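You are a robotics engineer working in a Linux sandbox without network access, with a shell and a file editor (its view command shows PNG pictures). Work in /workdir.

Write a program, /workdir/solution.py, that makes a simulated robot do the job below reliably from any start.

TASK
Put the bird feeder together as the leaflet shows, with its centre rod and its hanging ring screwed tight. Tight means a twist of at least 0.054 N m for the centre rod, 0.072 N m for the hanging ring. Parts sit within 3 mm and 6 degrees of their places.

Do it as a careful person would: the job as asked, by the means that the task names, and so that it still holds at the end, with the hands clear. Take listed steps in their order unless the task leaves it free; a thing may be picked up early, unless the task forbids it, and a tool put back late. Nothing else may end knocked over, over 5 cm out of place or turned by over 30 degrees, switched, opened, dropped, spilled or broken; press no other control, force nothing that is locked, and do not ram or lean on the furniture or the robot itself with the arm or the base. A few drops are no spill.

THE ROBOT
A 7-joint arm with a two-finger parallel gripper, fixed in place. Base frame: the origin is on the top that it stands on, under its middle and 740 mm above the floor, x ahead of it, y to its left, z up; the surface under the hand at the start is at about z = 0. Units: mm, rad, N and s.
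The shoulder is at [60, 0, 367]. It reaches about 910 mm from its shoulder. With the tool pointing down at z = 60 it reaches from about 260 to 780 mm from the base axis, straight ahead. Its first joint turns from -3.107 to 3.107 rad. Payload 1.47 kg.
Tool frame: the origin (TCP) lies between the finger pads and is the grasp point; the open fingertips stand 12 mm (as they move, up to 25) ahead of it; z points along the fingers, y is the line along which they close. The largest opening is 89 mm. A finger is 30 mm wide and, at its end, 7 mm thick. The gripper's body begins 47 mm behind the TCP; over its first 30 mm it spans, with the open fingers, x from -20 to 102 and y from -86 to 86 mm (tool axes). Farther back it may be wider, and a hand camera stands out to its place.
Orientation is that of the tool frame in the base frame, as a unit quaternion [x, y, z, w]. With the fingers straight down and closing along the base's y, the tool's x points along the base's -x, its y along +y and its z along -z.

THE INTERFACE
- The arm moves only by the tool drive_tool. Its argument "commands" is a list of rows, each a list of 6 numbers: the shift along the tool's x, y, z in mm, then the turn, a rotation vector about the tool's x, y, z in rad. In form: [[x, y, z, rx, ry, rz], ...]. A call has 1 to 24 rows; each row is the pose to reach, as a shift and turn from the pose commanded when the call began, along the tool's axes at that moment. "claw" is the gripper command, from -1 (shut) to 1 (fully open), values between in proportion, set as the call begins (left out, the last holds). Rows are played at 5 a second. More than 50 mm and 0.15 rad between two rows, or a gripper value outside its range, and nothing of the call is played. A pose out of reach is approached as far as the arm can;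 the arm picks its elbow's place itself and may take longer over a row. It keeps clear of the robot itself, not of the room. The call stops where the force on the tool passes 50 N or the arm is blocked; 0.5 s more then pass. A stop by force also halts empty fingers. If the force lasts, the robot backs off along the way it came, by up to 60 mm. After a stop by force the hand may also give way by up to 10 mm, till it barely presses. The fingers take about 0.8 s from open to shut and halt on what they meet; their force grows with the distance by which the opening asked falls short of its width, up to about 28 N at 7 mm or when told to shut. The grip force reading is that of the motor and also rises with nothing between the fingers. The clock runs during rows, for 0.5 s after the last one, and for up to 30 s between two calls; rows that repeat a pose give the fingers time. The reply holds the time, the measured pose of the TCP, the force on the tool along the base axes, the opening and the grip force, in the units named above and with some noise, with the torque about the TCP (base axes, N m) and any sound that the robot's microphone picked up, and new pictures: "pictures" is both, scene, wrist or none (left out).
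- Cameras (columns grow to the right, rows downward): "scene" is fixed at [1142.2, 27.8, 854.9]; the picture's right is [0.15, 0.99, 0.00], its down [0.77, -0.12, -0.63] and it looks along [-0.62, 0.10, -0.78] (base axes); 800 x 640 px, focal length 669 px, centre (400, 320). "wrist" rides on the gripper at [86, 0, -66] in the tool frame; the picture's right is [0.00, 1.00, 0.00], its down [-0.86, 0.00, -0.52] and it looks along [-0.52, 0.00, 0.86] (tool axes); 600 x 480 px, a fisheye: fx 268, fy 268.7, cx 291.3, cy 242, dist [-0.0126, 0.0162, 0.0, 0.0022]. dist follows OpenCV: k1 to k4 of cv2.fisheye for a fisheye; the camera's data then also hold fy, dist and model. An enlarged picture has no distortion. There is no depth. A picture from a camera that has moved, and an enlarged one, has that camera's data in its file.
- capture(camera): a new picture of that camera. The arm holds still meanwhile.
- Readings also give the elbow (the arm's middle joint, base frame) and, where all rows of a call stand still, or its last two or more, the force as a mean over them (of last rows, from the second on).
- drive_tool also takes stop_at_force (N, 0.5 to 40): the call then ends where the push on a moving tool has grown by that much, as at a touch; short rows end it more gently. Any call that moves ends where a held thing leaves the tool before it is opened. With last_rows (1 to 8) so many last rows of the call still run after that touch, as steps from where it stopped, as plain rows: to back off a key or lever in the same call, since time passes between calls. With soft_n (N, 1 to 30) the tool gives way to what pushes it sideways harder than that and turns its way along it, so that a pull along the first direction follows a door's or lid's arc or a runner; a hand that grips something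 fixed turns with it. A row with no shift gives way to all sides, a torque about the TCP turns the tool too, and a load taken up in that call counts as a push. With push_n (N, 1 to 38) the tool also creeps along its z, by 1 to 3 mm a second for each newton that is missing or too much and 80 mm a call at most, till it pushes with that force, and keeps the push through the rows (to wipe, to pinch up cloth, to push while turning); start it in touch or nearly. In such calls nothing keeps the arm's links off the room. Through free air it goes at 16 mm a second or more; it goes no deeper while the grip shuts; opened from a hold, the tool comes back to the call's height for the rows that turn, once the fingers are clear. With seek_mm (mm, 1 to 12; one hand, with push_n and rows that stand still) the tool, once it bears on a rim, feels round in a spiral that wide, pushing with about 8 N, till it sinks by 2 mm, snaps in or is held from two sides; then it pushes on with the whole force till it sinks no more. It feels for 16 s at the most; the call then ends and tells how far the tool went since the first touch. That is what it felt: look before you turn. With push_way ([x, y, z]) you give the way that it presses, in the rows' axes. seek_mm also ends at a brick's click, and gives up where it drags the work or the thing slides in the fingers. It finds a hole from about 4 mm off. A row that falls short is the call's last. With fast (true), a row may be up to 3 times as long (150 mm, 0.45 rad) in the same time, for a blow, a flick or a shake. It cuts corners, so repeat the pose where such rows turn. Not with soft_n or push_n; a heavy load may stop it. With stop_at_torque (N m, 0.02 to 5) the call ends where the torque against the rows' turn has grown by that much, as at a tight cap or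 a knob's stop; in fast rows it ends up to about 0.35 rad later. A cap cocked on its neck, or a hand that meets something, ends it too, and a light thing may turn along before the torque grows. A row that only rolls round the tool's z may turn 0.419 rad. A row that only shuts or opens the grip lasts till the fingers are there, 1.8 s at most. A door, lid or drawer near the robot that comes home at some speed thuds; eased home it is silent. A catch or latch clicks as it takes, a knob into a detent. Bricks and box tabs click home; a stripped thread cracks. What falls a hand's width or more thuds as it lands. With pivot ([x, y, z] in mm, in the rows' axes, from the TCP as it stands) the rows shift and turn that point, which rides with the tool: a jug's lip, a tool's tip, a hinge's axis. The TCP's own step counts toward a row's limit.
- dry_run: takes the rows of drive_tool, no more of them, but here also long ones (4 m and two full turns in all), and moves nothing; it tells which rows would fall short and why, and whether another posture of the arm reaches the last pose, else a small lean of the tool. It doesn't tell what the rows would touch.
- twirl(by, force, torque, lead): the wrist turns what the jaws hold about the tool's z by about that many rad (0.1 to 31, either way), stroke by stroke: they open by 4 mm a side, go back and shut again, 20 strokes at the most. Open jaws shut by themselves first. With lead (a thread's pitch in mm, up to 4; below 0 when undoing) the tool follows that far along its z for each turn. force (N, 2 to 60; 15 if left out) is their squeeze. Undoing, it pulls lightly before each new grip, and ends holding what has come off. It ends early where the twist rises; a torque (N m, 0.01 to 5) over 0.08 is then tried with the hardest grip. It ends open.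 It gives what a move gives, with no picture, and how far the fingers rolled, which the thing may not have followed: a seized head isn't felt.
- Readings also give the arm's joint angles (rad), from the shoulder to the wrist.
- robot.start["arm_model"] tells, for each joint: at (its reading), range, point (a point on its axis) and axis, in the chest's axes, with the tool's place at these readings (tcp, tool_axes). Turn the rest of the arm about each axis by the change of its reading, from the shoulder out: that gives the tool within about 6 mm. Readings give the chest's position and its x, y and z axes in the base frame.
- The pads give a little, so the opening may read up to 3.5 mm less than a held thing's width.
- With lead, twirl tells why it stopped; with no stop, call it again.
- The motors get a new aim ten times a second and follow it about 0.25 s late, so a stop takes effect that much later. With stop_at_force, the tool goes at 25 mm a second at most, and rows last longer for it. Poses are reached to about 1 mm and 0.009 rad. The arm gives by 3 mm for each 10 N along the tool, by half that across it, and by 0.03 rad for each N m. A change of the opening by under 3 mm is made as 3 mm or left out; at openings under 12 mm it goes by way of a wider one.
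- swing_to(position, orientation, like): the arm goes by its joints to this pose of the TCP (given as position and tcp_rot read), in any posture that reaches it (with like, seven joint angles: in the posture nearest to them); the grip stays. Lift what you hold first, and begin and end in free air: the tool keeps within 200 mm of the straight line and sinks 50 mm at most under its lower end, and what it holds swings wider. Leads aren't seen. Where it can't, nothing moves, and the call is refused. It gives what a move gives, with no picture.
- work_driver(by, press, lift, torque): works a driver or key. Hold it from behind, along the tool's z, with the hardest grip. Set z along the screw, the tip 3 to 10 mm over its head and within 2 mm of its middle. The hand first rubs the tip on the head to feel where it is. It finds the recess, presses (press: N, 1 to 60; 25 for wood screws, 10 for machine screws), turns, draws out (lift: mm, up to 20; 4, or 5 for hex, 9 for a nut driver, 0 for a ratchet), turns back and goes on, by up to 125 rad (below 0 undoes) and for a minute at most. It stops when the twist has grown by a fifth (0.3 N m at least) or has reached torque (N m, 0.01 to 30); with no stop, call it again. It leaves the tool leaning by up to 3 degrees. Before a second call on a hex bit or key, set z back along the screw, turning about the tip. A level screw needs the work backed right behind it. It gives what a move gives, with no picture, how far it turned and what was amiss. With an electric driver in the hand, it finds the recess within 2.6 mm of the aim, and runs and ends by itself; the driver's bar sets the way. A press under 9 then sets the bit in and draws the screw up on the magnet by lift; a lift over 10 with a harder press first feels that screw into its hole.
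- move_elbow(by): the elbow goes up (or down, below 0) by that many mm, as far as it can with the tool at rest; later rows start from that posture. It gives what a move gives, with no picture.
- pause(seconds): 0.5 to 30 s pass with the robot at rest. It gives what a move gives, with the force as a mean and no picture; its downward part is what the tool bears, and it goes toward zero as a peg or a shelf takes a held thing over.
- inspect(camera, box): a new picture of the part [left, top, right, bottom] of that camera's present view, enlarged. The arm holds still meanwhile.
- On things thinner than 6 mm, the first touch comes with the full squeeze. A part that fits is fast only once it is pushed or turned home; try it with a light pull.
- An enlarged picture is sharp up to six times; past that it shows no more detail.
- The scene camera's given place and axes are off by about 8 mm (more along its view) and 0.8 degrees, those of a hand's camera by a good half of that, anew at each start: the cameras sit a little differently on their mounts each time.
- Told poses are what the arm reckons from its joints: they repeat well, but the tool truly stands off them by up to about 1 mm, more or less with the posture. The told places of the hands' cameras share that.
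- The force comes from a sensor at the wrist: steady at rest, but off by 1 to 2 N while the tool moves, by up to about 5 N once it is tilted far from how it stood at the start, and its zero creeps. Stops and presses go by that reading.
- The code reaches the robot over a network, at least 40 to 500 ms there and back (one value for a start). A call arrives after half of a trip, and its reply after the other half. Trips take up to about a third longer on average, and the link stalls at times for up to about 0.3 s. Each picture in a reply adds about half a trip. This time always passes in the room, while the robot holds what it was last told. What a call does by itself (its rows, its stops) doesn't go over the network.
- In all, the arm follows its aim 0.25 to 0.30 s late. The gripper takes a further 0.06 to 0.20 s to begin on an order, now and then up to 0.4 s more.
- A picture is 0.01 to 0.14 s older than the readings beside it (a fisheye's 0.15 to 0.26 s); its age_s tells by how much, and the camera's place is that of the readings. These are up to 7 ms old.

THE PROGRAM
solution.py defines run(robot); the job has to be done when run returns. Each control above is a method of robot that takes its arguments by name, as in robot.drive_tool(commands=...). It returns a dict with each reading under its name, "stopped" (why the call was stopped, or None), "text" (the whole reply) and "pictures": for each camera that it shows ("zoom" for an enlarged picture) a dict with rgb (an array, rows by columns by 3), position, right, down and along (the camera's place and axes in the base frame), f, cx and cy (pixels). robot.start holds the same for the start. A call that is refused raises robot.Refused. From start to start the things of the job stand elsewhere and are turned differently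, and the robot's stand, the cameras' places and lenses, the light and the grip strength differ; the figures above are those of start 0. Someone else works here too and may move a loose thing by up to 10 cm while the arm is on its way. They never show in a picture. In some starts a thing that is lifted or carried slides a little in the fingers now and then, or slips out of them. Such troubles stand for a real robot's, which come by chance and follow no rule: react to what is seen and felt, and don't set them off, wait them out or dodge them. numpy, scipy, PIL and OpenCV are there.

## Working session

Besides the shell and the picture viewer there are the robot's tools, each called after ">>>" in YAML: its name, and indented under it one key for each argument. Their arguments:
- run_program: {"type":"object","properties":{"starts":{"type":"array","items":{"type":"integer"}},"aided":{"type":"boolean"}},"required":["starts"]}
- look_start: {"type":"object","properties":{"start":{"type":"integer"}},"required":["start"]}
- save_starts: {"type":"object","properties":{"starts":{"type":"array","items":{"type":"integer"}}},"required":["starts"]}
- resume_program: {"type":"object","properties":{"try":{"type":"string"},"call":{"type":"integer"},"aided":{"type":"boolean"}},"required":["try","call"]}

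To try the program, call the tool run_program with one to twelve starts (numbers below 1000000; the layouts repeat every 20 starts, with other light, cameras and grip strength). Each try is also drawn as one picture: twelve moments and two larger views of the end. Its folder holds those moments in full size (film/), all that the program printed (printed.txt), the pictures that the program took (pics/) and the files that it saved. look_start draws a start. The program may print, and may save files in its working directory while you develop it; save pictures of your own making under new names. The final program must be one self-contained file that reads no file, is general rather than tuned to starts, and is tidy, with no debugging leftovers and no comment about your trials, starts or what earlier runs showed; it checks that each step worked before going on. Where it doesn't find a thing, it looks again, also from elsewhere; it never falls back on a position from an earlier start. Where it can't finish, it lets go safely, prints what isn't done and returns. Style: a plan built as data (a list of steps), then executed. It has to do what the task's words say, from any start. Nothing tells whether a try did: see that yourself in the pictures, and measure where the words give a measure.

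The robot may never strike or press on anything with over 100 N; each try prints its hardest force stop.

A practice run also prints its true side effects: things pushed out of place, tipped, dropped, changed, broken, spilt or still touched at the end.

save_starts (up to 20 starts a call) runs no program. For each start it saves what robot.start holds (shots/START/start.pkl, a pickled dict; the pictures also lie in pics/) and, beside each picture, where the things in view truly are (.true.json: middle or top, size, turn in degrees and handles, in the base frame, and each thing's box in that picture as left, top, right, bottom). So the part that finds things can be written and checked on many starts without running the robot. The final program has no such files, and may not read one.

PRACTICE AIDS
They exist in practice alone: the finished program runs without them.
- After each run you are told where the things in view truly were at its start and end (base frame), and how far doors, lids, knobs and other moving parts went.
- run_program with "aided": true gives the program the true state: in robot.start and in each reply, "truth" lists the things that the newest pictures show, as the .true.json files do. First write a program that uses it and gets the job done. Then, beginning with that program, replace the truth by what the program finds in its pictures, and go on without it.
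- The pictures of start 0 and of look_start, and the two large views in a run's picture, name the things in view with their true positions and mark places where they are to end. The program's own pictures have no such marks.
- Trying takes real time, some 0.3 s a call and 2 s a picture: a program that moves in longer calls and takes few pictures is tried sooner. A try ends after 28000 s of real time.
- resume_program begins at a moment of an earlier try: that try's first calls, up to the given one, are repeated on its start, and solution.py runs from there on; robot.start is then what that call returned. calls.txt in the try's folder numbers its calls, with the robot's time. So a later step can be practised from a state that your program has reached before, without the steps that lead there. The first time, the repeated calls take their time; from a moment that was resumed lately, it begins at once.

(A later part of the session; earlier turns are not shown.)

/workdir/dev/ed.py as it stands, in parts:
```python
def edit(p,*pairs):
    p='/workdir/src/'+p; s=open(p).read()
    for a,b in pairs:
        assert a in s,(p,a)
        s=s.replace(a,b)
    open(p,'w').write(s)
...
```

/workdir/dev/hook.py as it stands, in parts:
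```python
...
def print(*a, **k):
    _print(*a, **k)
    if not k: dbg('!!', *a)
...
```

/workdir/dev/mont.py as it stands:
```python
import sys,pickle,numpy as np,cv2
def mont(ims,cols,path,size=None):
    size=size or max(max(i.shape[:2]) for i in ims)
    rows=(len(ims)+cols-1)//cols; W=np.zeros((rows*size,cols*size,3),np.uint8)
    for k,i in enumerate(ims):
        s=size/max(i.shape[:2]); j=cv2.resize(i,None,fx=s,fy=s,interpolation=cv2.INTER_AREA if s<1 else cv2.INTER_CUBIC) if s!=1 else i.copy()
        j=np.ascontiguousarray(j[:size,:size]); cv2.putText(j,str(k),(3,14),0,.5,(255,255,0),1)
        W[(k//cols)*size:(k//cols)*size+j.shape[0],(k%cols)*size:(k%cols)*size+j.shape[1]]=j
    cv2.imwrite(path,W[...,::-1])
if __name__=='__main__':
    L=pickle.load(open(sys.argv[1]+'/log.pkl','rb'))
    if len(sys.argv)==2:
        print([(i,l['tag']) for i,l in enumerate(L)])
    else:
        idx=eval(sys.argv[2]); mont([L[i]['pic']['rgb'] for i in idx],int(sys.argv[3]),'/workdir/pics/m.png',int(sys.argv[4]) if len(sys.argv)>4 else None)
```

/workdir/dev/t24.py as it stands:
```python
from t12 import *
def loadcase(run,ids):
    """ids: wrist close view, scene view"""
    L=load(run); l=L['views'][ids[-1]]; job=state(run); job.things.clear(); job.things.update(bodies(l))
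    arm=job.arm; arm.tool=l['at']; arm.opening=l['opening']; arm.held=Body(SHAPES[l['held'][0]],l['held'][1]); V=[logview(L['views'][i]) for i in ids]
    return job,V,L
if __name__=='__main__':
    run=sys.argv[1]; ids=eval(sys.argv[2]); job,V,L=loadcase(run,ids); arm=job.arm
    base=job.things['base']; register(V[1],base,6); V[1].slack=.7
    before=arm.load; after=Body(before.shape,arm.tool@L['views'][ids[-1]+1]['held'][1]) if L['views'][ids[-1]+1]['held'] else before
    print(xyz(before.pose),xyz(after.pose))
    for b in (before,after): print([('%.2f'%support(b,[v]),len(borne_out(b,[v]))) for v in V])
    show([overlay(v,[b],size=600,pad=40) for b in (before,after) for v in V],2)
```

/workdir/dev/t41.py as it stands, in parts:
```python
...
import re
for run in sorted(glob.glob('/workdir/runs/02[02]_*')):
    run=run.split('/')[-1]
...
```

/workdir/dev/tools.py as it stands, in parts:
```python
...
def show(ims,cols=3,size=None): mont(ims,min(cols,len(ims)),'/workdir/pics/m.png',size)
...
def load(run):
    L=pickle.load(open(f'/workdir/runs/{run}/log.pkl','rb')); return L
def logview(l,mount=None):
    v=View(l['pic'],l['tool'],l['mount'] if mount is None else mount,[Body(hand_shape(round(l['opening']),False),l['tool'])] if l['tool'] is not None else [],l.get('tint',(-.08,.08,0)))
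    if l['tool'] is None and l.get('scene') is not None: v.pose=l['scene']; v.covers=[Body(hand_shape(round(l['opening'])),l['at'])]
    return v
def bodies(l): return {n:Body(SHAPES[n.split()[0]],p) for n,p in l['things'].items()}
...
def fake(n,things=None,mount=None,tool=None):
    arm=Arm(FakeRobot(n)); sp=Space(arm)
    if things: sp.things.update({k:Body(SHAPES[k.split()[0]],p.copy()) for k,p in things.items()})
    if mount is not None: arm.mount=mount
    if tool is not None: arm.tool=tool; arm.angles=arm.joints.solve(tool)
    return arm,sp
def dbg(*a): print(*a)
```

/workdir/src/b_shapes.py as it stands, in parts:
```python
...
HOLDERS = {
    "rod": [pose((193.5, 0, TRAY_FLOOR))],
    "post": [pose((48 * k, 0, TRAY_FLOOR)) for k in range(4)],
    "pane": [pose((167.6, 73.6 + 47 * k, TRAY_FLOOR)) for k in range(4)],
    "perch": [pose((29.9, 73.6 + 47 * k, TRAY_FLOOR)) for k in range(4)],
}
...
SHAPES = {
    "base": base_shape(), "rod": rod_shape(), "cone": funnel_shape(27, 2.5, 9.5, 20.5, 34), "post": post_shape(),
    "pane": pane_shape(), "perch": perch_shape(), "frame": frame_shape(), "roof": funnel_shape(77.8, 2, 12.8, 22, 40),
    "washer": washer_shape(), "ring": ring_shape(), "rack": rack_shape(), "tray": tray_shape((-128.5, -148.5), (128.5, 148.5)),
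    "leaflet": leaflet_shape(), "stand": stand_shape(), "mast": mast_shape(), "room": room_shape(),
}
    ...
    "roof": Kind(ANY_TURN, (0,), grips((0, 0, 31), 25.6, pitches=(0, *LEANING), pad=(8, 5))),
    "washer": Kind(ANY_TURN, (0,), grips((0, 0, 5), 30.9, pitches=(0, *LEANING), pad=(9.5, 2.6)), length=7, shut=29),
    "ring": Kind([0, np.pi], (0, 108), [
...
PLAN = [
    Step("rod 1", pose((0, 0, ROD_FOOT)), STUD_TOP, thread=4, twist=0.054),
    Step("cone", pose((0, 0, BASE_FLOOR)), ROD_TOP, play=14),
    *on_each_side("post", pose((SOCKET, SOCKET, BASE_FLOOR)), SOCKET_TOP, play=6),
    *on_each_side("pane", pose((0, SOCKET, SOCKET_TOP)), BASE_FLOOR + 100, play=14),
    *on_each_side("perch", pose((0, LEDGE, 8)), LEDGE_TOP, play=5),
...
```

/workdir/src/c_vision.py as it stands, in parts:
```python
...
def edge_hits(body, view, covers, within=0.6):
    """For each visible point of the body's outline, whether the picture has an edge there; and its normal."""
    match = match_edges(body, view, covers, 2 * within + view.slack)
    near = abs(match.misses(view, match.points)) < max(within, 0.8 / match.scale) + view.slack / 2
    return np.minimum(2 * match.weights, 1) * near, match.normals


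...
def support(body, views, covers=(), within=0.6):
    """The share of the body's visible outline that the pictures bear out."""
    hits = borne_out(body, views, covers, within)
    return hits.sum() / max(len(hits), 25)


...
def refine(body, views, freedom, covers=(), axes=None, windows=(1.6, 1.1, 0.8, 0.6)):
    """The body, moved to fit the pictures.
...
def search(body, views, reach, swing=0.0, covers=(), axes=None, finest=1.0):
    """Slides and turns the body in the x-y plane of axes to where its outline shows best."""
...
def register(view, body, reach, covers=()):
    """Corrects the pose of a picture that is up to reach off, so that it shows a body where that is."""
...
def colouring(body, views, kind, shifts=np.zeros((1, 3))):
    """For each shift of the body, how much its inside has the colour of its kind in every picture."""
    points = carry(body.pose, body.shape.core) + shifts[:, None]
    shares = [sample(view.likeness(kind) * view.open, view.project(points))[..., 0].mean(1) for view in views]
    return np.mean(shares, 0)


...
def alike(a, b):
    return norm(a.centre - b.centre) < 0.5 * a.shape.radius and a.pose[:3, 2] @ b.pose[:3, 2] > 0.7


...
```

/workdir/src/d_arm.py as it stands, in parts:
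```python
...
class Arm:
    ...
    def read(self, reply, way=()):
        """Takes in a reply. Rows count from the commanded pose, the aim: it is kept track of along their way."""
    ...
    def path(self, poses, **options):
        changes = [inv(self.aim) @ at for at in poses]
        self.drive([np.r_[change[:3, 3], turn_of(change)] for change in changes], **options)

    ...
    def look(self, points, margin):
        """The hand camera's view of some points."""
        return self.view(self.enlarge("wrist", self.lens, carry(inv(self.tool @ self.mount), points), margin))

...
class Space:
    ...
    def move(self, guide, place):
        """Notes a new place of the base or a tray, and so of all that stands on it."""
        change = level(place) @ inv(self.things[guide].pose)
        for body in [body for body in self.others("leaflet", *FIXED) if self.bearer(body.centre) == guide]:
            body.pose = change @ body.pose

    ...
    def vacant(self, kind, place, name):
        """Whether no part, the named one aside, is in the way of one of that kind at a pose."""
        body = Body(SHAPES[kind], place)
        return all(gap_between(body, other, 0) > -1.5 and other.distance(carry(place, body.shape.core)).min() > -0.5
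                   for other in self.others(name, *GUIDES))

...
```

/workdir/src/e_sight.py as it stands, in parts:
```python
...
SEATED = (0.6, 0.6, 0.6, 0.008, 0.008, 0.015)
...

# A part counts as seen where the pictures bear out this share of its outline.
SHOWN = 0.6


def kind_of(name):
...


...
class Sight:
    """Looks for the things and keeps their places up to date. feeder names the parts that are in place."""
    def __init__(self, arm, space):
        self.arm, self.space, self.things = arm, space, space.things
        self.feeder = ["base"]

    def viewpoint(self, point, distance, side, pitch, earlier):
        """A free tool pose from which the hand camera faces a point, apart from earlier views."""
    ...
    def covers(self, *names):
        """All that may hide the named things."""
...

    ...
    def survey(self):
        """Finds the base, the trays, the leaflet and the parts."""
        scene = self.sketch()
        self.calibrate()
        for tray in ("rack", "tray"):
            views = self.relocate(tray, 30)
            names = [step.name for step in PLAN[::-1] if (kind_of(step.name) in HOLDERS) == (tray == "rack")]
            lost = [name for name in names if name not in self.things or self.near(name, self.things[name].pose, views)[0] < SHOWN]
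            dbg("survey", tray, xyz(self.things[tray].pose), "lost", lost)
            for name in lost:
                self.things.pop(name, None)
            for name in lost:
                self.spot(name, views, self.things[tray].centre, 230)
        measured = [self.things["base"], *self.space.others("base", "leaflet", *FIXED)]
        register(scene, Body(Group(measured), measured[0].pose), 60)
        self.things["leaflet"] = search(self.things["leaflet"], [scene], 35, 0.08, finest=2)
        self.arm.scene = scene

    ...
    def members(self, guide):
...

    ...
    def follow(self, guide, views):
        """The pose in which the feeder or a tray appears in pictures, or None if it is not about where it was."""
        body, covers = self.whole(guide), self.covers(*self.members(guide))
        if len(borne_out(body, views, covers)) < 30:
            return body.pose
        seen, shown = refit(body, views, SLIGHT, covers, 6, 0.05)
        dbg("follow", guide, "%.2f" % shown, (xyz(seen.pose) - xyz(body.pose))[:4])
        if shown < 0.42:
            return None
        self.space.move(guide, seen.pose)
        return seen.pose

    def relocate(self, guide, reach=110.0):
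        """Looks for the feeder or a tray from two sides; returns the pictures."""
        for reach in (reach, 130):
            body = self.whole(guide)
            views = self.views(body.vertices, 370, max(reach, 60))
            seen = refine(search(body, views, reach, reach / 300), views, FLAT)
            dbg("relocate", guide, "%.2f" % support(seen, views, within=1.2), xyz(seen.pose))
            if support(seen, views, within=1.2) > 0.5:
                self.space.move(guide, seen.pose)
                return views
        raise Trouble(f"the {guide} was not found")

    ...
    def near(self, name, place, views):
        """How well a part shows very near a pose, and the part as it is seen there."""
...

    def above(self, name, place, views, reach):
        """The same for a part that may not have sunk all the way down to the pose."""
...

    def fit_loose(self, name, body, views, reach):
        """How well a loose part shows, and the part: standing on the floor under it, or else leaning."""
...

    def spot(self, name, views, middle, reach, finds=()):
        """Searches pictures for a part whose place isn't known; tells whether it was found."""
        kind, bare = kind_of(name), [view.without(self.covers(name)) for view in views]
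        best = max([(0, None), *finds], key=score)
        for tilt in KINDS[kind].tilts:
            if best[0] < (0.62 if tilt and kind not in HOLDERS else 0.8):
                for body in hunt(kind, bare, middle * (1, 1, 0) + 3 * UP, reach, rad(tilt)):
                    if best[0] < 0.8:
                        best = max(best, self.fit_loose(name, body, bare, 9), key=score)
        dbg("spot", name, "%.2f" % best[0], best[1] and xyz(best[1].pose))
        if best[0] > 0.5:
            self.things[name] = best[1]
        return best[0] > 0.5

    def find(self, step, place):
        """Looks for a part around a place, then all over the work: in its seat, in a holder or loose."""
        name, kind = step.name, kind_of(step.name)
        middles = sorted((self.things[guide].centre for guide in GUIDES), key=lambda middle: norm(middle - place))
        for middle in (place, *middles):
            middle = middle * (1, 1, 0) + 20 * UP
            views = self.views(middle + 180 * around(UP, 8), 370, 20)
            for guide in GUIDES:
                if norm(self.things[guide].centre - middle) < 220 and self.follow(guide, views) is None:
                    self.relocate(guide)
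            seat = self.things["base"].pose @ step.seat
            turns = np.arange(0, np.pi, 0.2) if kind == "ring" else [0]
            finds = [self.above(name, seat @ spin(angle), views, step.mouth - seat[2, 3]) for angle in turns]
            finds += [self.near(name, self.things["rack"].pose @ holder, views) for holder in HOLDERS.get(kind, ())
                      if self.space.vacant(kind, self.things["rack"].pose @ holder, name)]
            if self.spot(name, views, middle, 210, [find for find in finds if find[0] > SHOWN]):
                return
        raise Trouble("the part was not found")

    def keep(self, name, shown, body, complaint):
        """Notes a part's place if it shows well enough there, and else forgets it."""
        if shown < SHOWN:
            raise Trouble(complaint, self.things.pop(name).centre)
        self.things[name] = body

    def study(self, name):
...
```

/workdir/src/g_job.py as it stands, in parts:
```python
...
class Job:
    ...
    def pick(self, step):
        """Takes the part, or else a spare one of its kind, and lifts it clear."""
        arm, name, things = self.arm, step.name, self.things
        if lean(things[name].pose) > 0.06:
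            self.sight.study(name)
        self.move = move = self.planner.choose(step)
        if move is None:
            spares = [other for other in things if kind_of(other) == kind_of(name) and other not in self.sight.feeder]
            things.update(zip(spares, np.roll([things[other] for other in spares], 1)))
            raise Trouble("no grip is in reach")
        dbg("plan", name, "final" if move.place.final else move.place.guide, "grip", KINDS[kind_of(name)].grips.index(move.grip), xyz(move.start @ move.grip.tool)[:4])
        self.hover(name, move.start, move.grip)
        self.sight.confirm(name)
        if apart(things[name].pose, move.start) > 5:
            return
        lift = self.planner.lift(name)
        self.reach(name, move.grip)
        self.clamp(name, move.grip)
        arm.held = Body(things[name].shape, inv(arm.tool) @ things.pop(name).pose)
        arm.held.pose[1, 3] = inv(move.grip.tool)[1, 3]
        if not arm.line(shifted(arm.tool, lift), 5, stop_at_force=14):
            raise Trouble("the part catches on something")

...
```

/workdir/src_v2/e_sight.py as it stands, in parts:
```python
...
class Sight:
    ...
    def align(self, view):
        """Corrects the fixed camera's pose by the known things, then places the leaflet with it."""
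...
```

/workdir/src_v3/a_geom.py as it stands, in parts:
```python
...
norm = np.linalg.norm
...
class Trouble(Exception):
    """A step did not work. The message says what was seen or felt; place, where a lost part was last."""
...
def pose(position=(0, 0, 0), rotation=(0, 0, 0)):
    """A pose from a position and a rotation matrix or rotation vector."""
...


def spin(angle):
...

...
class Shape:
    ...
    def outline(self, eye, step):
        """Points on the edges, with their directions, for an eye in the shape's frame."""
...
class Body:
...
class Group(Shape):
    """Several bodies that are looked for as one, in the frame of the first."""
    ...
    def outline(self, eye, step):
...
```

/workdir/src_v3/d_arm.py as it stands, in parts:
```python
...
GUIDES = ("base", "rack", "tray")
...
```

```bash
cd /workdir/runs; sed -n '474,480p;506,511p' 022_start10/calls.log | cut -c1-700; echo; sed -n '476,481p;508,512p' 022_start19/calls.log | cut -c1-700; echo; sed -n '296,300p' 020_start5/calls.log | cut -c1-700; grep -h -A3 "plan washer" 02[02]_*/dbg.log | grep -E "plan|gap" | cut -c1-120
```

```text
474 inspect {'camera': 'wrist', 'box': [245, 199, 333, 287]} pic 116
475 drive_tool {} 1 [ 1.33 -0.76 22.37  0.   -0.   -0.  ] -> 946.2 [811.6, -146.0, 69.4] f [1.7, 0.1, -0.5] m [0.01, 0.22, -0.03] gap 41.1 q [-0.21  1.15  0.03  1.17  0.05  0.39 -0.15] [] 1.2s
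476 drive_tool {'stop_at_force': 7} 12 [ 0.08  0.01 40.06  0.   -0.   -0.  ] -> 949.2 [829.6, -147.4, 33.1] f [1.6, -0.3, -0.3] m [0.07, 0.21, 0.01] gap 41.1 q [-0.21  1.34  0.03  0.92  0.05  0.45 -0.16] [] 3.1s
477 drive_tool {'claw': -0.348314606741573} 2 [0. 0. 0. 0. 0. 0.] -> 951.2 [829.5, -147.4, 33.0] f [1.6, -0.2, -0.3] m [0.07, 0.2, 0.0] gap 30.4 q [-0.21  1.34  0.03  0.92  0.05  0.45 -0.16] ['mean force: [1.63, -0.3, -0.18]', 'stopped in row 2: the held thing left the tool; the commanded pose is now the measured one'] 3.4s
478 drive_tool {'stop_at_force': 14} 4 [  6.51  -0.4  -13.48   0.    -0.    -0.  ] -> 952.6 [829.0, -147.1, 48.1] f [1.4, -0.4, -0.5] m [0.09, 0.17, 0.02] gap 38.0 q [-0.21  1.29  0.03  0.96  0.05  0.46 -0.16] ['stopped in row 4: the held thing left the tool; the commanded pose is now the measured one'] 2.5s
479 swing_to {'position': [557.6185597629396, 87.47072009975949, 222.94065628007885]} 0  -> 955.1 [557.3, 87.9, 223.2] f [1.7, -0.5, -0.8] m [0.13, 0.2, 0.1] gap 28.9 q [ 0.06  0.13  0.04  2.3   0.68  0.52 -1.41] [] 2.9s
480 drive_tool {} 1 [0. 0. 0. 0. 0. 0.] -> 956.0 [557.7, 87.7, 223.1] f [1.5, -0.2, -0.4] m [0.07, 0.2, 0.08] gap 28.9 q [ 0.06  0.13  0.04  2.3   0.68  0.52 -1.41] ['mean force: [1.6, -0.18, -0.45]'] 0.8s
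506 inspect {'camera': 'wrist', 'box': [246, 198, 333, 286]} pic 126
507 drive_tool {} 1 [ 0.26 -0.16 22.08  0.    0.   -0.  ] -> 1011.8 [814.2, -143.3, 68.8] f [1.8, -0.4, -0.2] m [0.08, 0.24, -0.02] gap 40.8 q [-0.16  1.17 -0.04  1.14 -0.05  0.41  0.17] [] 1.2s
508 drive_tool {'stop_at_force': 7} 11 [ 0.05 -0.03 39.94  0.    0.   -0.  ] -> 1014.7 [830.2, -148.2, 33.6] f [1.7, 0.1, 0.0] m [0.01, 0.25, -0.04] gap 40.8 q [-0.17  1.35 -0.03  0.91 -0.05  0.46  0.16] [] 3.0s
509 drive_tool {'claw': -0.348314606741573} 2 [0. 0. 0. 0. 0. 0.] -> 1015.9 [830.1, -148.1, 33.3] f [1.7, -0.1, 0.3] m [0.04, 0.26, -0.03] gap 29.1 q [-0.17  1.35 -0.03  0.91 -0.05  0.46  0.16] ['mean force: [1.77, -0.09, 0.32]'] 1.9s
510 drive_tool {'stop_at_force': 14} 5 [  6.22   0.15 -13.85  -0.    -0.     0.  ] -> 1017.5 [830.4, -148.4, 48.3] f [1.7, -0.2, 0.2] m [0.05, 0.26, -0.02] gap 29.1 q [-0.17  1.3  -0.03  0.94 -0.05  0.47  0.16] [] 2.9s
511 swing_to {'position': [556.5796060044305, 87.01421435459476, 223.2797514241651]} 0  -> 1020.2 [556.0, 87.3, 223.6] f [2.1, -0.3, 0.3] m [0.05, 0.3, 0.14] gap 29.1 q [ 0.05  0.12  0.06  2.31  0.68  0.51 -1.41] [] 4.8s

476 drive_tool {} 1 [ 0.14  0.89 21.99  0.    0.    0.  ] -> 884.8 [802.7, -223.6, 69.9] f [0.0, -0.2, 0.3] m [0.06, 0.01, 0.0] gap 40.8 q [-0.27  1.2  -0.04  1.08  0.    0.43  0.07] [] 1.7s
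477 drive_tool {'stop_at_force': 7} 12 [-0.01  0.05 40.09  0.    0.    0.  ] -> 887.8 [819.4, -230.1, 33.4] f [0.2, -0.1, 0.2] m [0.04, 0.02, -0.01] gap 40.8 q [-0.28  1.41 -0.03  0.79  0.    0.51  0.07] [] 3.0s
478 drive_tool {'claw': -0.348314606741573} 2 [0. 0. 0. 0. 0. 0.] -> 889.8 [818.6, -229.9, 33.1] f [0.7, -0.1, 0.7] m [0.05, 0.01, -0.02] gap 28.9 q [-0.28  1.4  -0.03  0.81  0.    0.5   0.07] ['mean force: [0.14, -0.13, 0.35]'] 3.8s
479 drive_tool {'stop_at_force': 14} 4 [  6.26   0.12 -13.63   0.     0.     0.  ] -> 891.2 [818.6, -229.8, 47.4] f [0.1, -0.2, 0.4] m [0.06, 0.01, 0.02] gap 28.9 q [-0.27  1.35 -0.03  0.85  0.    0.5   0.07] [] 2.2s
480 swing_to {'position': [583.9270602740688, 7.93467040660659, 223.0216136503851]} 0  -> 893.6 [583.6, 8.3, 222.5] f [-0.1, -0.2, -0.2] m [0.06, -0.02, 0.01] gap 28.9 q [-0.12  0.17  0.08  2.25  0.65  0.49 -1.33] [] 2.6s
481 drive_tool {} 1 [0. 0. 0. 0. 0. 0.] -> 894.4 [584.3, 8.1, 222.4] f [-0.2, -0.2, 0.1] m [0.05, -0.03, 0.0] gap 28.9 q [-0.12  0.18  0.07  2.25  0.65  0.49 -1.33] ['mean force: [0.02, -0.31, -0.02]'] 0.8s
508 drive_tool {} 1 [ 1.19 -0.07 22.41 -0.    0.    0.  ] -> 951.7 [802.8, -227.7, 70.1] f [-0.3, -0.1, 0.0] m [0.02, -0.07, -0.01] gap 41.1 q [-0.34  1.21  0.05  1.06  0.05  0.45 -0.21] [] 1.8s
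509 drive_tool {'stop_at_force': 7} 12 [-0.13 -0.02 40.06 -0.    0.    0.  ] -> 955.5 [818.7, -230.1, 33.3] f [0.2, -0.4, 0.3] m [0.09, 0.03, 0.02] gap 41.1 q [-0.33  1.41  0.04  0.79  0.05  0.52 -0.2 ] [] 3.8s
510 drive_tool {'claw': -0.348314606741573} 2 [0. 0. 0. 0. 0. 0.] -> 957.3 [818.5, -230.3, 32.9] f [0.1, -0.1, -0.3] m [0.03, -0.04, 0.01] gap 29.9 q [-0.33  1.41  0.04  0.79  0.05  0.52 -0.2 ] ['mean force: [-0.01, -0.2, 0.09]', 'stopped in row 2: the held thing left the tool; the commanded pose is now the measured one'] 3.1s
511 drive_tool {'stop_at_force': 14} 4 [  6.08   0.09 -13.54   0.    -0.    -0.  ] -> 958.7 [817.9, -230.6, 47.7] f [0.2, -0.1, 0.0] m [0.04, 0.0, 0.0] gap 29.9 q [-0.33  1.36  0.04  0.84  0.05  0.52 -0.2 ] [] 2.6s
512 swing_to {'position': [583.6235923774772, 7.79340829301742, 222.81848787677256]} 0  -> 961.2 [583.3, 7.8, 222.6] f [-0.1, -0.3, -0.1] m [0.08, -0.02, 0.01] gap 29.9 q [-0.14  0.17  0.1   2.25  0.65  0.48 -1.33] [] 4.2s

296 drive_tool {} 1 [-0.09  0.25 21.89  0.    0.   -0.01] -> 715.2 [660.3, 353.3, 132.4] f [0.0, 0.0, -1.3] m [0.04, -0.03, -0.02] gap 12.8 q [ 0.46  0.81  0.07  1.56  0.12  0.44 -0.39] [] 1.2s
297 drive_tool {'stop_at_force': 7} 12 [ 0.06 -0.12 40.03 -0.   -0.   -0.  ] -> 718.6 [670.1, 363.8, 95.1] f [0.2, -0.1, -0.6] m [0.04, -0.01, 0.01] gap 12.8 q [ 0.47  0.93  0.07  1.46  0.11  0.42 -0.38] [] 2.5s
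298 drive_tool {'claw': -1.0} 2 [0. 0. 0. 0. 0. 0.] -> 720.3 [670.0, 363.8, 95.1] f [0.2, -0.1, -0.5] m [0.05, 0.0, 0.01] gap 2.8 q [ 0.47  0.93  0.07  1.46  0.11  0.42 -0.38] ['mean force: [0.19, -0.08, -0.57]'] 2.4s
299 drive_tool {'stop_at_force': 14} 7 [  8.67   0.28 -23.67  -0.    -0.     0.  ] -> 722.5 [670.1, 363.8, 120.3] f [0.1, -0.6, -0.9] m [0.12, -0.03, 0.02] gap 0.0 q [ 0.47  0.88  0.07  1.47  0.1   0.46 -0.38] ['stopped in row 7: the held thing left the tool; the commanded pose is now the measured one'] 3.2s
300 swing_to {'position': [675.9000107525792, 346.0094883826117, 295.2589161702689]} 0  -> 724.8 [675.4, 346.3, 295.2] f [-0.3, -0.3, -0.1] m [0.05, -0.05, -0.03] gap 0.0 q [ 0.31  0.71  0.12  1.23  0.44  1.03 -1.35] [] 2.6s
#467 p115 plan washer final grip 2 [   8.1  -288.7    32.73  -92.78]
#474 p116 gap 30.4 [ 0.  -0.3  0.4]
#676 p138 plan washer final grip 1 [ 813.99 -147.07   32.73  -13.86]
#683 p139 gap 29.2 [ 0.1 -0.7 -0.7]
#746 p175 plan washer final grip 4 [ 198.22 -193.56   32.97  -56.72]
#754 p176 gap 29.5 [1.4 0.5 1.8]
#459 p114 plan washer final grip 3 [ 818.16 -229.34   32.97  -16.44]
#466 p115 gap 29.2 [-0.2  0.2  0.3]
#571 p143 plan washer final grip 3 [ 827.53 -216.04   32.97  -14.99]
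#578 p144 gap 29.6 [-0.2  0.2  0.7]
#474 p118 plan washer final grip 4 [ 196.35 -194.11   32.97  -50.65]
#481 p119 gap 30.0 [-0.2  0.4  0.2]
#470 p115 plan washer final grip 3 [ 827.7  -148.48   32.97   -5.51]
#477 p116 gap 30.4 [ 1.6 -0.2 -0.3]
#502 p125 plan washer final grip 3 [ 830.16 -148.04   32.97  -16.64]
#509 p126 gap 29.1 [ 1.7 -0.1  0.3]
#598 p159 plan washer final grip 3 [ 799.76 -224.79   32.97  -15.38]
#606 p160 gap 30.0 [0.3 0.4 1.2]
#459 p118 plan washer final grip 4 [ 198.57 -197.94   32.97  -56.92]
#467 p119 gap 29.7 [ 0.5 -0.3  1. ]
#446 p113 plan washer final grip 1 [ 767.43 -195.66   32.73  -13.35]
#453 p114 gap 29.1 [-0.2  0.8  0.5]
#455 p115 plan washer final grip 1 [ 752.11 -230.9    32.73  -17.8 ]
#462 p116 gap 29.2 [0.5 0.  1.8]
#454 p118 plan washer final grip 3 [ 818.71 -229.53   32.97  -13.72]
#461 p119 gap 29.7 [ 0.8 -1.7  0.4]
#471 p112 plan washer final grip 3 [ 818.83 -228.81   32.97  -19.96]
#478 p113 gap 28.9 [ 0.7 -0.1  0.7]
#503 p122 plan washer final grip 3 [ 817.54 -230.12   32.97   -9.57]
#510 p123 gap 29.9 [ 0.1 -0.1 -0.3]
```

```bash
cd /workdir/dev; cat ed.py; python3 - <<'E'
from ed import *
edit('e_sight','''# A part counts as seen where the pictures bear out this share of its outline.
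SHOWN = 0.6
''','''# A part counts as seen where the pictures bear out this share of its outline; with the lesser one, it is worth a closer look.
SHOWN, LIKELY = 0.6, 0.5
''')
edit('e_sight','''        self.feeder = ["base"]

    def viewpoint''','''        self.feeder, self.mistaken = ["base"], []

    def viewpoint''')
edit('e_sight','''self.near(name, self.things[name].pose, views)[0] < SHOWN]''','''self.near(name, self.things[name].pose, views)[0] < LIKELY]''')
edit('e_sight','''    def relocate(self, guide, reach=110.0):''','''    def align(self, views, guides):
        """Makes pictures from afar agree with each other, by the feeder or the trays that they show."""
        names = [name for guide in guides for name in self.members(guide)]
        for view in views if names else ():
            register(view, Body(Group([self.things[name] for name in names]), self.things[names[0]].pose), 3, self.covers(*names))
        return views

    def relocate(self, guide, reach=110.0):''')
edit('e_sight','''                self.space.move(guide, seen.pose)
                return views
''','''                self.space.move(guide, seen.pose)
                return self.align(views, [guide])
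''')
edit('e_sight','''    def spot(self, name, views, middle, reach, finds=()):''','''    def doubt(self, shown, body):
        """A sighting counts for less where one like it has proved false."""
        return shown - 0.15 * sum(other.shape is body.shape and alike(body, other) for other in self.mistaken), body

    def spot(self, name, views, middle, reach, finds=()):''')
edit('e_sight','''best = max(best, self.fit_loose(name, body, bare, 9), key=score)''','''best = max(best, self.doubt(*self.fit_loose(name, body, bare, 9)), key=score)''')
edit('e_sight','''        if best[0] > 0.5:
            self.things[name] = best[1]
        return best[0] > 0.5
''','''        if best[0] > LIKELY:
            self.things[name] = best[1]
        return best[0] > LIKELY
''')
edit('e_sight','''            for guide in GUIDES:
                if norm(self.things[guide].centre - middle) < 220 and self.follow(guide, views) is None:
                    self.relocate(guide)
            seat = self.things["base"].pose @ step.seat
            turns = np.arange(0, np.pi, 0.2) if kind == "ring" else [0]
            finds = [self.above(name, seat @ spin(angle), views, step.mouth - seat[2, 3]) for angle in turns]
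            finds += [self.near(name, self.things["rack"].pose @ holder, views) for holder in HOLDERS.get(kind, ())
                      if self.space.vacant(kind, self.things["rack"].pose @ holder, name)]
            if self.spot(name, views, middle, 210, [find for find in finds if find[0] > SHOWN]):
                return
''','''            guides = [guide for guide in GUIDES if norm(self.things[guide].centre - middle) < 220]
            for guide in guides:
                if self.follow(guide, views) is None:
                    self.relocate(guide)
            self.align(views, guides)
            seat = self.things["base"].pose @ step.seat
            turns = np.arange(0, np.pi, 0.2) if kind == "ring" else [0]
            seated = [self.above(name, seat @ spin(angle), views, step.mouth - seat[2, 3]) for angle in turns]
            holders = [self.things["rack"].pose @ holder for holder in HOLDERS.get(kind, ())]
            racked = [self.near(name, holder, views) for holder in holders if self.space.vacant(kind, holder, name)]
            finds = [find for find in seated if find[0] > SHOWN] + [self.doubt(shown + 0.12, body) for shown, body in racked]
            if self.spot(name, views, middle, 210, finds):
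                return
''')
edit('e_sight','''        if shown < SHOWN:
            raise Trouble(complaint, self.things.pop(name).centre)
''','''        if shown < SHOWN:
            self.mistaken.append(self.things.pop(name))
            raise Trouble(complaint, self.mistaken[-1].centre)
''')
edit('b_shapes','length=7, shut=29)','length=7, shut=28)')
edit('g_job','''raise Trouble("the part catches on something")''','''raise Trouble(f"the lift was stopped: {arm.stopped}")''')
E
grep -n "class Group" -A32 ../src/a_geom.py; grep -n "gap" ../src/g_job.py
```

```text
def edit(p,*pairs):
    p='/workdir/src/'+p; s=open(p).read()
    for a,b in pairs:
        assert a in s,(p,a)
        s=s.replace(a,b)
    open(p,'w').write(s)
def cut(p,a,b,new):
    p='/workdir/src/'+p; s=open(p).read(); i=s.index(a); j=s.index(b,i) if b else len(s)
    open(p,'w').write(s[:i]+new+s[j:])
258:class Group(Shape):
259-    """Several bodies that are looked for as one, in the frame of the first."""
260-
261-    def __init__(self, bodies):
262-        super().__init__()
263-        self.members = [Body(body.shape, inv(bodies[0].pose) @ body.pose) for body in bodies]
264-        self.vertices = np.vstack([member.vertices for member in self.members])
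265-
266-    def outline(self, eye, step):
267-        lines = [(member.pose, *member.shape.outline(carry(inv(member.pose), eye), step)) for member in self.members]
268-        return (np.vstack([carry(at, points) for at, points, _ in lines]),
269-                np.vstack([ways @ at[:3, :3].T for at, _, ways in lines]))
270-
271-    def hides(self, points, eye):
272-        return np.any([member.hides(points, eye) for member in self.members if not member.shape.clear], 0)
273-
274-
275-def gap_between(a, b, limit):
276-    """The room between two bodies, counted up to a limit."""
277-    if norm(a.centre - b.centre) - a.shape.radius - b.shape.radius > limit:
278-        return limit
279-    there = inv(b.pose) @ a.pose
280-    back = inv(there)
281-    (centres_a, radii_a), (centres_b, radii_b) = a.shape.balls, b.shape.balls
282-    rough = norm(carry(there, centres_a)[:, None] - centres_b, axis=2) - radii_a[:, None] - radii_b
283-    for i, j in zip(*np.nonzero(rough < limit)):
284-        one, other = a.shape.solids[i], b.shape.solids[j]
285-        if other.distance(carry(there, one.centre[None]))[0] - one.radius > limit:
286-            continue
287-        if one.distance(carry(back, other.centre[None]))[0] - other.radius > limit:
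288-            continue
289-        limit = min(limit, other.distance(carry(there, one.points)).min(),
290-                    one.distance(carry(back, other.points)).min())
59:        dbg("gap", self.arm.opening, self.arm.force)Traceback (most recent call last):
  File "<stdin>", line 2, in <module>
  File "/workdir/dev/ed.py", line 2, in edit
    p='/workdir/src/'+p; s=open(p).read()
                           ~~~~^^^
FileNotFoundError: [Errno 2] No such file or directory: '/workdir/src/e_sight'
```

```bash
cd /workdir/dev; python3 - <<'E'
from ed import *
edit('e_sight.py',('''# A part counts as seen where the pictures bear out this share of its outline.
SHOWN = 0.6
''','''# A part counts as seen where the pictures bear out this share of its outline; with the lesser one, it is worth a closer look.
SHOWN, LIKELY = 0.6, 0.5
'''),('''        self.feeder = ["base"]

    def viewpoint''','''        self.feeder, self.mistaken = ["base"], []

    def viewpoint'''),
('''self.near(name, self.things[name].pose, views)[0] < SHOWN]''','''self.near(name, self.things[name].pose, views)[0] < LIKELY]'''),
('''    def relocate(self, guide, reach=110.0):''','''    def align(self, views, guides):
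        """Makes pictures from afar agree with each other, by the feeder or the trays that they show."""
        names = [name for guide in guides for name in self.members(guide)]
        for view in views if names else ():
            register(view, Body(Group([self.things[name] for name in names]), self.things[names[0]].pose), 3, self.covers(*names))
        return views

    def relocate(self, guide, reach=110.0):'''),
('''                self.space.move(guide, seen.pose)
                return views
''','''                self.space.move(guide, seen.pose)
                return self.align(views, [guide])
'''),
('''    def spot(self, name, views, middle, reach, finds=()):''','''    def doubt(self, shown, body):
        """A sighting counts for less where one like it has proved false."""
        return shown - 0.15 * sum(other.shape is body.shape and alike(body, other) for other in self.mistaken), body

    def spot(self, name, views, middle, reach, finds=()):'''),
('''best = max(best, self.fit_loose(name, body, bare, 9), key=score)''','''best = max(best, self.doubt(*self.fit_loose(name, body, bare, 9)), key=score)'''),
('''        if best[0] > 0.5:
            self.things[name] = best[1]
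        return best[0] > 0.5
''','''        if best[0] > LIKELY:
            self.things[name] = best[1]
        return best[0] > LIKELY
'''),
('''            for guide in GUIDES:
                if norm(self.things[guide].centre - middle) < 220 and self.follow(guide, views) is None:
                    self.relocate(guide)
            seat = self.things["base"].pose @ step.seat
            turns = np.arange(0, np.pi, 0.2) if kind == "ring" else [0]
            finds = [self.above(name, seat @ spin(angle), views, step.mouth - seat[2, 3]) for angle in turns]
            finds += [self.near(name, self.things["rack"].pose @ holder, views) for holder in HOLDERS.get(kind, ())
                      if self.space.vacant(kind, self.things["rack"].pose @ holder, name)]
            if self.spot(name, views, middle, 210, [find for find in finds if find[0] > SHOWN]):
                return
''','''            guides = [guide for guide in GUIDES if norm(self.things[guide].centre - middle) < 220]
            for guide in guides:
                if self.follow(guide, views) is None:
                    self.relocate(guide)
            self.align(views, guides)
            seat = self.things["base"].pose @ step.seat
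            turns = np.arange(0, np.pi, 0.2) if kind == "ring" else [0]
            seated = [self.above(name, seat @ spin(angle), views, step.mouth - seat[2, 3]) for angle in turns]
            holders = [self.things["rack"].pose @ holder for holder in HOLDERS.get(kind, ())]
            racked = [self.near(name, holder, views) for holder in holders if self.space.vacant(kind, holder, name)]
            finds = [find for find in seated if find[0] > SHOWN] + [self.doubt(shown + 0.12, body) for shown, body in racked]
            if self.spot(name, views, middle, 210, finds):
                return
'''),
('''        if shown < SHOWN:
            raise Trouble(complaint, self.things.pop(name).centre)
''','''        if shown < SHOWN:
            self.mistaken.append(self.things.pop(name))
            raise Trouble(complaint, self.mistaken[-1].centre)
'''))
edit('b_shapes.py',('length=7, shut=29)','length=7, shut=28)'))
edit('g_job.py',('''raise Trouble("the part catches on something")''','''raise Trouble(f"the lift was stopped: {arm.stopped}")'''))
E
cat > t42.py <<'E'
# replay the survey (after calibration) on logged views
from tools import *
import re,time
def sight(run,k):
    L=load(run); l=L['views'][k]; n=int(run.split('start')[1])
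    arm,sp=fake(n if os.path.exists(f'/workdir/shots/{n}') else 0,l['things'],l['mount']); arm.tint=l.get('tint'); S=Sight(arm,sp)
    S.k=k
    def views(*a,**kw):
        S.k+=2; return [logview(L['views'][i]) for i in (S.k-2,S.k-1)]
    S.views=views
    return L,S
import os
if __name__=='__main__':
  for run in sys.argv[1:]:
    txt=open(f'/workdir/runs/{run}/dbg.log').read()
    k=int(re.search(r'p(\d+) survey rack',txt).group(1))-1
    L,S=sight(run,k); print('==',run); t=time.time()
    for tray in ("rack","tray"):
        views=S.relocate(tray,30)
        names = [step.name for step in PLAN[::-1] if (kind_of(step.name) in HOLDERS) == (tray == "rack")]
        lost = [name for name in names if name not in S.things or S.near(name, S.things[name].pose, views)[0] < LIKELY]
        for name in lost: S.things.pop(name,None)
        for name in lost: S.spot(name,views,S.things[tray].centre,230)
    print('%.0f s'%(time.time()-t))
E
timeout 550 python3 t42.py 022_start11 022_start12 022_start18 020_start6 022_start16; grep -h spot ../runs/022_start1[268]/dbg.log ../runs/020_start6/dbg.log | grep -E "^#2[0-9] "
```

```text
== 022_start11
relocate rack 0.68 [431.17 254.5    0.17 135.34   0.1 ]
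spot perch 3 0.67 [158.91 117.56  19.19 135.13  60.65]
relocate tray 0.81 [ 703.53 -157.57    0.14  135.4     0.05]
spot ring 0.58 [ 692.37 -288.86    4.    127.82    0.  ]
spot washer 0.73 [ 848.65 -226.9     4.58    2.79    4.3 ]
spot roof 0.45 [ 632.61 -170.78    4.     -2.05    0.  ]
spot frame 0.75 [ 805.45 -140.47    4.     45.43    0.  ]
spot cone 0.66 [715.15 -44.43   4.    -6.42   0.  ]
46 s
== 022_start12
relocate rack 0.64 [502.35 255.08   0.65 135.34   0.08]
relocate tray 0.82 [ 760.86 -146.55    0.41  129.73    0.08]
spot ring 0.55 [ 735.25 -276.03    4.    137.15    0.  ]
spot washer 0.72 [ 799.55 -224.55    1.74   15.77    9.82]
spot roof 0.71 [ 686.86 -154.17    4.     -9.03    0.  ]
spot frame 0.57 [ 863.8  -139.73    4.     39.82    0.  ]
spot cone 0.67 [783.21 -35.68   4.     2.75   0.  ]
30 s
== 022_start18
relocate rack 0.70 [501.69 254.29  -0.01 134.98   0.04]
spot perch 3 0.79 [229.41 152.64   0.   124.04   0.  ]
spot rod 1 0.59 [ 559.75  339.45    2.51 -134.08   88.75]
relocate tray 1.00 [ 771.5  -158.75   -0.76  134.94    0.12]
spot ring 0.58 [ 761.07 -287.35    4.    130.17    0.  ]
spot washer 0.80 [ 817.55 -230.76    7.23   15.41    9.34]
spot roof 0.56 [ 700.95 -171.14    4.     -1.57    0.  ]
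spot frame 0.72 [ 873.42 -142.72    4.     44.94    0.  ]
spot cone 0.64 [784.12 -45.81   4.    13.4    0.  ]
74 s
== 020_start6
relocate rack 0.75 [487.54 243.86   0.66 130.32   0.04]
relocate tray 0.97 [ 773.28 -156.54    0.6   134.87    0.1 ]
spot ring 0.64 [ 761.09 -287.49    4.    147.5     0.  ]
spot washer 0.89 [ 819.66 -230.98    2.98   22.33   16.96]
spot roof 0.84 [ 700.97 -170.87    4.      1.77    0.  ]
spot frame 0.71 [ 875.3  -140.77    4.     44.97    0.  ]
spot cone 0.86 [786.19 -44.26   4.     1.58   0.  ]
23 s
== 022_start16
relocate rack 0.77 [432.08 255.6    0.08 135.2    0.01]
spot perch 3 0.64 [194.93 112.28   0.   147.52   0.  ]
relocate tray 1.00 [ 719.9  -140.08    0.32  135.71    0.07]
spot ring 0.69 [ 709.   -270.56    4.    133.37    0.  ]
spot washer 0.84 [ 764.95 -193.8     6.      8.84    8.1 ]
spot roof 0.78 [ 647.68 -154.69    4.    -39.81    0.  ]
spot frame 0.64 [ 821.72 -121.75    4.     45.79    0.  ]
spot cone 0.85 [730.81 -26.87   4.    13.7    0.  ]
36 s
#20 p7 spot pane 4 0.35 [507.06 387.63   7.47 132.74  20.72]
#20 p7 spot rod 1 0.35 [281.46  44.2   -5.88  47.15  90.28]
#26 p9 spot ring 0.58 [ 737.08 -278.46    4.    131.94    0.  ]
#26 p9 spot washer 0.77 [ 801.08 -228.36   -1.71   25.41   12.54]
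#26 p9 spot roof 0.65 [ 688.21 -156.3     4.    -14.84    0.  ]
#26 p9 spot frame 0.70 [ 865.42 -141.92    4.     39.96    0.  ]
#26 p9 spot cone 0.80 [785.06 -36.95   4.    -0.41   0.  ]
#20 p7 spot perch 3 0.65 [194.84 111.72   0.   148.14   0.  ]
#20 p7 spot pane 4 0.38 [469.33 314.14   0.   134.84   0.  ]
#20 p7 spot pane 1 0.38 [469.33 314.14   0.   134.84   0.  ]
#26 p9 spot ring 0.66 [ 708.99 -270.82    4.    132.98    0.  ]
#26 p9 spot washer 0.80 [ 764.05 -194.86    4.     16.65    0.  ]
#26 p9 spot roof 0.83 [ 647.53 -155.15    4.     -4.3     0.  ]
#26 p9 spot frame 0.89 [ 821.7  -122.57    4.     45.74    0.  ]
#26 p9 spot cone 0.92 [730.73 -27.01   4.    13.48   0.  ]
#20 p7 spot perch 4 0.69 [229.29 152.33   0.   123.98   0.  ]
#20 p7 spot perch 3 0.25 [437.24 225.58   4.   135.3    0.  ]
#20 p7 spot perch 1 0.25 [437.24 225.58   4.   135.3    0.  ]
#26 p9 spot ring 0.60 [ 761.02 -287.51    4.    134.54    0.  ]
#26 p9 spot washer 0.77 [ 819.39 -229.7     4.     16.28    0.  ]
#26 p9 spot roof 0.82 [ 700.88 -170.86    4.      5.75    0.  ]
#26 p9 spot frame 0.78 [ 875.69 -140.37    4.     45.03    0.  ]
#26 p9 spot cone 0.89 [785.89 -43.35   4.    10.47   0.  ]
#20 p7 spot pane 4 0.43 [ 376.74  449.3    30.25 -134.81   97.37]
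#26 p9 spot ring 0.72 [ 761.43 -287.86    4.    137.22    0.  ]
#26 p9 spot washer 0.79 [ 818.83 -229.53    4.     -1.44    0.  ]
#26 p9 spot roof 0.74 [ 701.23 -170.67    4.    -27.01    0.  ]
#26 p9 spot frame 0.89 [ 875.63 -140.5     4.     44.85    0.  ]
#26 p9 spot cone 0.89 [786.34 -43.68   4.    -0.3    0.  ]
```

```bash
cd /workdir/dev; cat > t43.py <<'E'
# support of the true tray parts in the survey's wide views: plain, and with a fitted shift per view
from tools import *
import re
def shifted_support(body,views,covers,spread=0.7):
    out=[]
    for v in views:
        axes=pose(body.centre,v.pose[:3,:3])
        b=refine(body,[v],(spread,spread,0,0,0,0),covers,axes,(1.6,1.1))
        out.append(edge_hits(b,v,covers)[0])
    h=np.concatenate(out); return h.sum()/max(len(h),25)
if __name__=='__main__':
  for run in sorted(glob.glob('/workdir/runs/02[02]_*')):
    run=run.split('/')[-1]
    txt=open(f'/workdir/runs/{run}/dbg.log').read()
    m=re.search(r'p(\d+) survey tray',txt)
    if not m: continue
    L=load(run); k=int(m.group(1)); V=[logview(L['views'][i]) for i in (k-1,k)]
    B=bodies(L['views'][k+1]); s=run+' '
    for n in ('ring','washer','roof','frame','cone'):
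        if n not in B: continue
        cov=[o for q,o in B.items() if q!=n]
        s+=' %s %.2f>%.2f c%.2f'%(n,support(B[n],V,cov),shifted_support(B[n],V,cov),colouring(B[n],V,n)[0])
    print(s)
    V=[logview(L['views'][i]) for i in (k-3,k-2)]; rack=B['rack']
    allp={f"{k} {n}":Body(SHAPES[k],rack.pose@h) for k,H in HOLDERS.items() for n,h in enumerate(H,1)}
    out=[]
    for name,b in allp.items():
        cov=[o for n,o in allp.items() if n!=name]+[B[n] for n in ('rack','stand','mast','base') if n in B]
        out.append(shifted_support(refine(b,V,SEATED,cov),V,cov))
    print('     ',np.array(out))
E
timeout 550 python3 t43.py
```

```text
020_start2  ring 0.70>0.73 c0.79 washer 0.90>0.93 c0.87 roof 0.84>0.95 c0.68 frame 0.87>0.97 c0.59 cone 0.84>0.92 c0.67
      [0.85 0.92 0.87 0.89 0.86 0.95 0.89 0.78 0.81 0.79 0.85 0.9  0.9 ]
020_start3  ring 0.71>0.75 c0.68 washer 0.89>0.86 c0.77 roof 0.87>0.89 c0.84 frame 0.90>0.91 c0.53 cone 0.92>0.93 c0.76
      [0.57 0.8  0.86 0.82 0.85 0.87 0.86 0.86 0.69 0.88 0.86 0.74 0.86]
020_start5  ring 0.69>0.76 c0.70 washer 0.77>0.80 c0.84 roof 0.79>0.86 c0.65 frame 0.80>0.95 c0.59 cone 0.88>0.91 c0.60
      [0.86 0.93 0.93 0.82 0.76 0.92 0.87 0.71 0.84 0.75 0.87 0.76 0.39]
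020_start6  ring 0.72>0.77 c0.71 washer 0.79>0.82 c0.80 roof 0.74>0.86 c0.91 frame 0.89>0.91 c0.59 cone 0.89>0.93 c0.67
      [0.74 0.83 0.86 0.83 0.86 0.82 0.89 0.82 0.73 0.89 0.86 0.87 0.95]
020_start8  ring 0.65>0.66 c0.70 washer 0.89>0.91 c0.84 roof 0.92>0.91 c0.83 frame 0.86>0.91 c0.61 cone 0.81>0.88 c0.80
      [0.75 0.81 0.85 0.81 0.87 0.87 0.86 0.8  0.69 0.8  0.35 0.86 0.89]
020_start9  ring 0.64>0.70 c0.73 washer 0.84>0.84 c0.84 roof 0.77>0.83 c0.73 frame 0.77>0.91 c0.63 cone 0.74>0.77 c0.70
      [0.85 0.81 0.82 0.79 0.79 0.84 0.82 0.71 0.76 0.77 0.8  0.73 0.84]
022_start10  ring 0.61>0.67 c0.67 washer 0.69>0.86 c0.78 roof 0.57>0.85 c0.81 frame 0.76>0.92 c0.52 cone 0.59>0.95 c0.72
      [0.66 0.91 0.87 0.87 0.86 0.88 0.84 0.79 0.75 0.41 0.94 0.85 0.89]
022_start11  ring 0.51>0.57 c0.76 washer 0.71>0.74 c0.83 roof 0.50>0.83 c0.75 frame 0.74>0.93 c0.62 cone 0.70>0.88 c0.75
      [0.52 0.77 0.76 0.78 0.82 0.77 0.75 0.8  0.72 0.85 0.76 0.22 0.76]
022_start12  ring 0.58>0.67 c0.74 washer 0.77>0.75 c0.81 roof 0.65>0.79 c0.85 frame 0.70>0.80 c0.58 cone 0.80>0.82 c0.72
      [0.54 0.8  0.76 0.79 0.7  0.75 0.8  0.74 0.61 0.85 0.81 0.74 0.77]
022_start13  ring 0.68>0.71 c0.73 washer 0.68>0.69 c0.81 roof 0.81>0.83 c0.72 frame 0.81>0.85 c0.58 cone 0.84>0.84 c0.62
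      [0.75 0.81 0.85 0.75 0.74 0.88 0.84 0.8  0.77 0.41 0.78 0.72 0.85]
022_start16  ring 0.66>0.71 c0.76 washer 0.80>0.86 c0.88 roof 0.83>0.83 c0.76 frame 0.89>0.92 c0.60 cone 0.92>0.91 c0.71
      [0.69 0.83 0.8  0.83 0.78 0.6  0.82 0.8  0.75 0.92 0.72 0.22 0.83]
022_start17  ring 0.58>0.57 c0.80 washer 0.83>0.84 c0.88 roof 0.78>0.82 c0.76 frame 0.86>0.89 c0.60 cone 0.80>0.80 c0.77
      [0.55 0.77 0.84 0.81 0.81 0.71 0.8  0.68 0.75 0.37 0.81 0.71 0.77]
022_start18  ring 0.60>0.65 c0.74 washer 0.77>0.87 c0.86 roof 0.82>0.86 c0.76 frame 0.78>0.98 c0.60 cone 0.89>0.90 c0.74
      [0.82 0.79 0.87 0.88 0.83 0.82 0.86 0.83 0.77 0.87 0.83 0.21 0.84]
022_start19  ring 0.77>0.77 c0.76 washer 0.75>0.73 c0.77 roof 0.90>0.91 c0.79 frame 0.91>0.92 c0.47 cone 0.92>0.94 c0.73
      [0.86 0.77 0.88 0.81 0.83 0.88 0.79 0.74 0.76 0.96 0.83 0.77 0.87]
```

```bash
cd /workdir/dev; cat t27.py; timeout 280 python3 t27.py 022_start13 2>&1 | grep -v merits | cut -c1-150 > /tmp/t27_13_old.txt & 
cd /workdir/dev; timeout 280 python3 t27.py 022_start12 2>&1 | grep -v merits | cut -c1-150 > /tmp/t27_12_old.txt; wait; head -30 /tmp/t27_12_old.txt
```

```text
from t24 import *
import tools,re
msgs=[]; tools.dbg=lambda *a:msgs.append(a)
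def cases(run):
    for l in open(f'/workdir/runs/{run}/dbg.log'):
        m=re.search(r'plan (\w+ ?\d?) (\w+) grip (\d+)',l)
        if m: name,g,first=m[1],int(m[3]),True
        m=re.search(r'#(\d+) p(\d+) load',l)
        if m: yield int(m[2]),name,g,first,l; first=False
def prepare(run,i):
    L=load(run); ids=[i-2,i] if L['views'][i-2]['held'] and L['views'][i-2]['call']==L['views'][i]['call']-2 else [i-1,i]
    job,V,L=loadcase(run,ids); guide=min(GUIDES,key=lambda g:norm(job.things[g].centre[:2]-job.arm.load.centre[:2]))
    job.sight.feeder[:]=['base']+[n for n,b in job.things.items() if n not in GUIDES and job.space.bearer(b.centre)=='base']
    if ids[1]-ids[0]==2:
        frame=job.sight.follow(guide,[V[0],logview(L['views'][i-1])]); register(V[1],Body(job.sight.whole(guide).shape,frame),6,job.sight.covers(*job.sight.members(guide))); V[1].slack=.7
    else: V[1].slack=2
    return job,V
if __name__=='__main__':
  run=sys.argv[1]; ims=[]
  for i,name,g,first,l in cases(run):
    if len(sys.argv)>2 and i not in eval(sys.argv[2]): continue
    job,V=prepare(run,i); t=time.time()
    job.sight.measure_load(V,KINDS[kind_of(name)].grips[g]); print(i,name,g,*msgs[-1],'%.0fs'%(time.time()-t),flush=True)
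    ims+=[overlay(v,[job.arm.load],size=400,pad=30) for v in V]
  show(ims[:16],4)
15 rod 1 0 load 0.85 [-0.59 -0.19 -0.15] [ 0.01 -0.   -0.37] ['0.79/145', '0.93/118'] 2s
25 cone 8 load 0.84 [-0.21 -0.34  0.16] [-0.01  0.01  0.57] ['0.88/264', '0.71/79'] 2s
31 post 1 0 load 0.86 [-0.44  0.14  0.24] [ 0.07 -1.68  0.06] ['0.75/268', '0.99/227'] 3s
37 post 2 0 load 0.96 [-0.29 -0.22 -0.08] [-0.05 -0.73 -0.28] ['0.94/291', '0.99/268'] 3s
43 post 3 0 load 0.63 [-0.94  0.57  0.03] [-0.73 -0.95 -0.17] ['0.82/272', '0.43/256'] 12s
49 post 4 0 load 0.91 [0.14 0.13 0.38] [ 0.32 -1.13  0.11] ['0.86/271', '0.98/221'] 3s
55 pane 1 3 load 0.90 [ 0.62 -0.9   0.17] [-0.02 -0.42  0.07] ['0.98/178', '0.78/128'] 2s
61 pane 2 9 load 0.70 [ 0.91 -0.32  0.07] [ 0.09 -0.18 -0.07] ['0.95/205', '0.38/155'] 2s
67 pane 3 3 load 0.93 [ 0.31 -0.93 -0.01] [-0.07 -0.65 -0.15] ['0.99/180', '0.82/106'] 2s
76 pane 3 3 load 0.95 [ 0.31 -0.99  0.2 ] [-0.17 -0.49  0.3 ] ['0.99/180', '0.86/105'] 2s
118 pane 4 3 load 0.85 [-3.22 -0.86 -0.11] [-0.06 -0.73 -0.24] ['0.88/171', '0.79/102'] 2s
124 perch 1 4 load 0.67 [ 0.62 -0.5   0.27] [-0.68 -0.27 -0.62] ['0.77/145', '0.48/83'] 6s
130 perch 2 3 load 0.84 [ 0.86 -1.38  0.15] [-1.6  -0.55  0.59] ['0.81/144', '0.89/80'] 2s
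136 perch 3 5 load 0.92 [0.21 1.55 0.28] [-1.13 -0.33  0.34] ['0.92/157', '0.93/74'] 2s
142 perch 4 4 load 0.87 [ 0.5  -1.09  0.23] [ 2.55 -0.35  0.78] ['0.85/153', '0.93/71'] 2s
148 frame 49 load 0.92 [ 0.45 -0.3   0.03] [-0.47  0.89  0.07] ['0.90/319', '0.95/272'] 3s
154 roof 0 load 0.85 [-0.1  -0.43  0.2 ] [ 0.07  0.   -0.36] ['0.85/382', '0.85/245'] 3s
163 washer 3 load 0.93 [ 0.01 -0.48  0.15] [-0.83 -0.38 -1.66] ['0.93/225', '0.80/20'] 2s
169 ring 1 load 0.97 [ 0.3  -1.18  0.34] [-0.57 -0.69 -1.57] ['0.96/90', '0.98/46'] 2s
```

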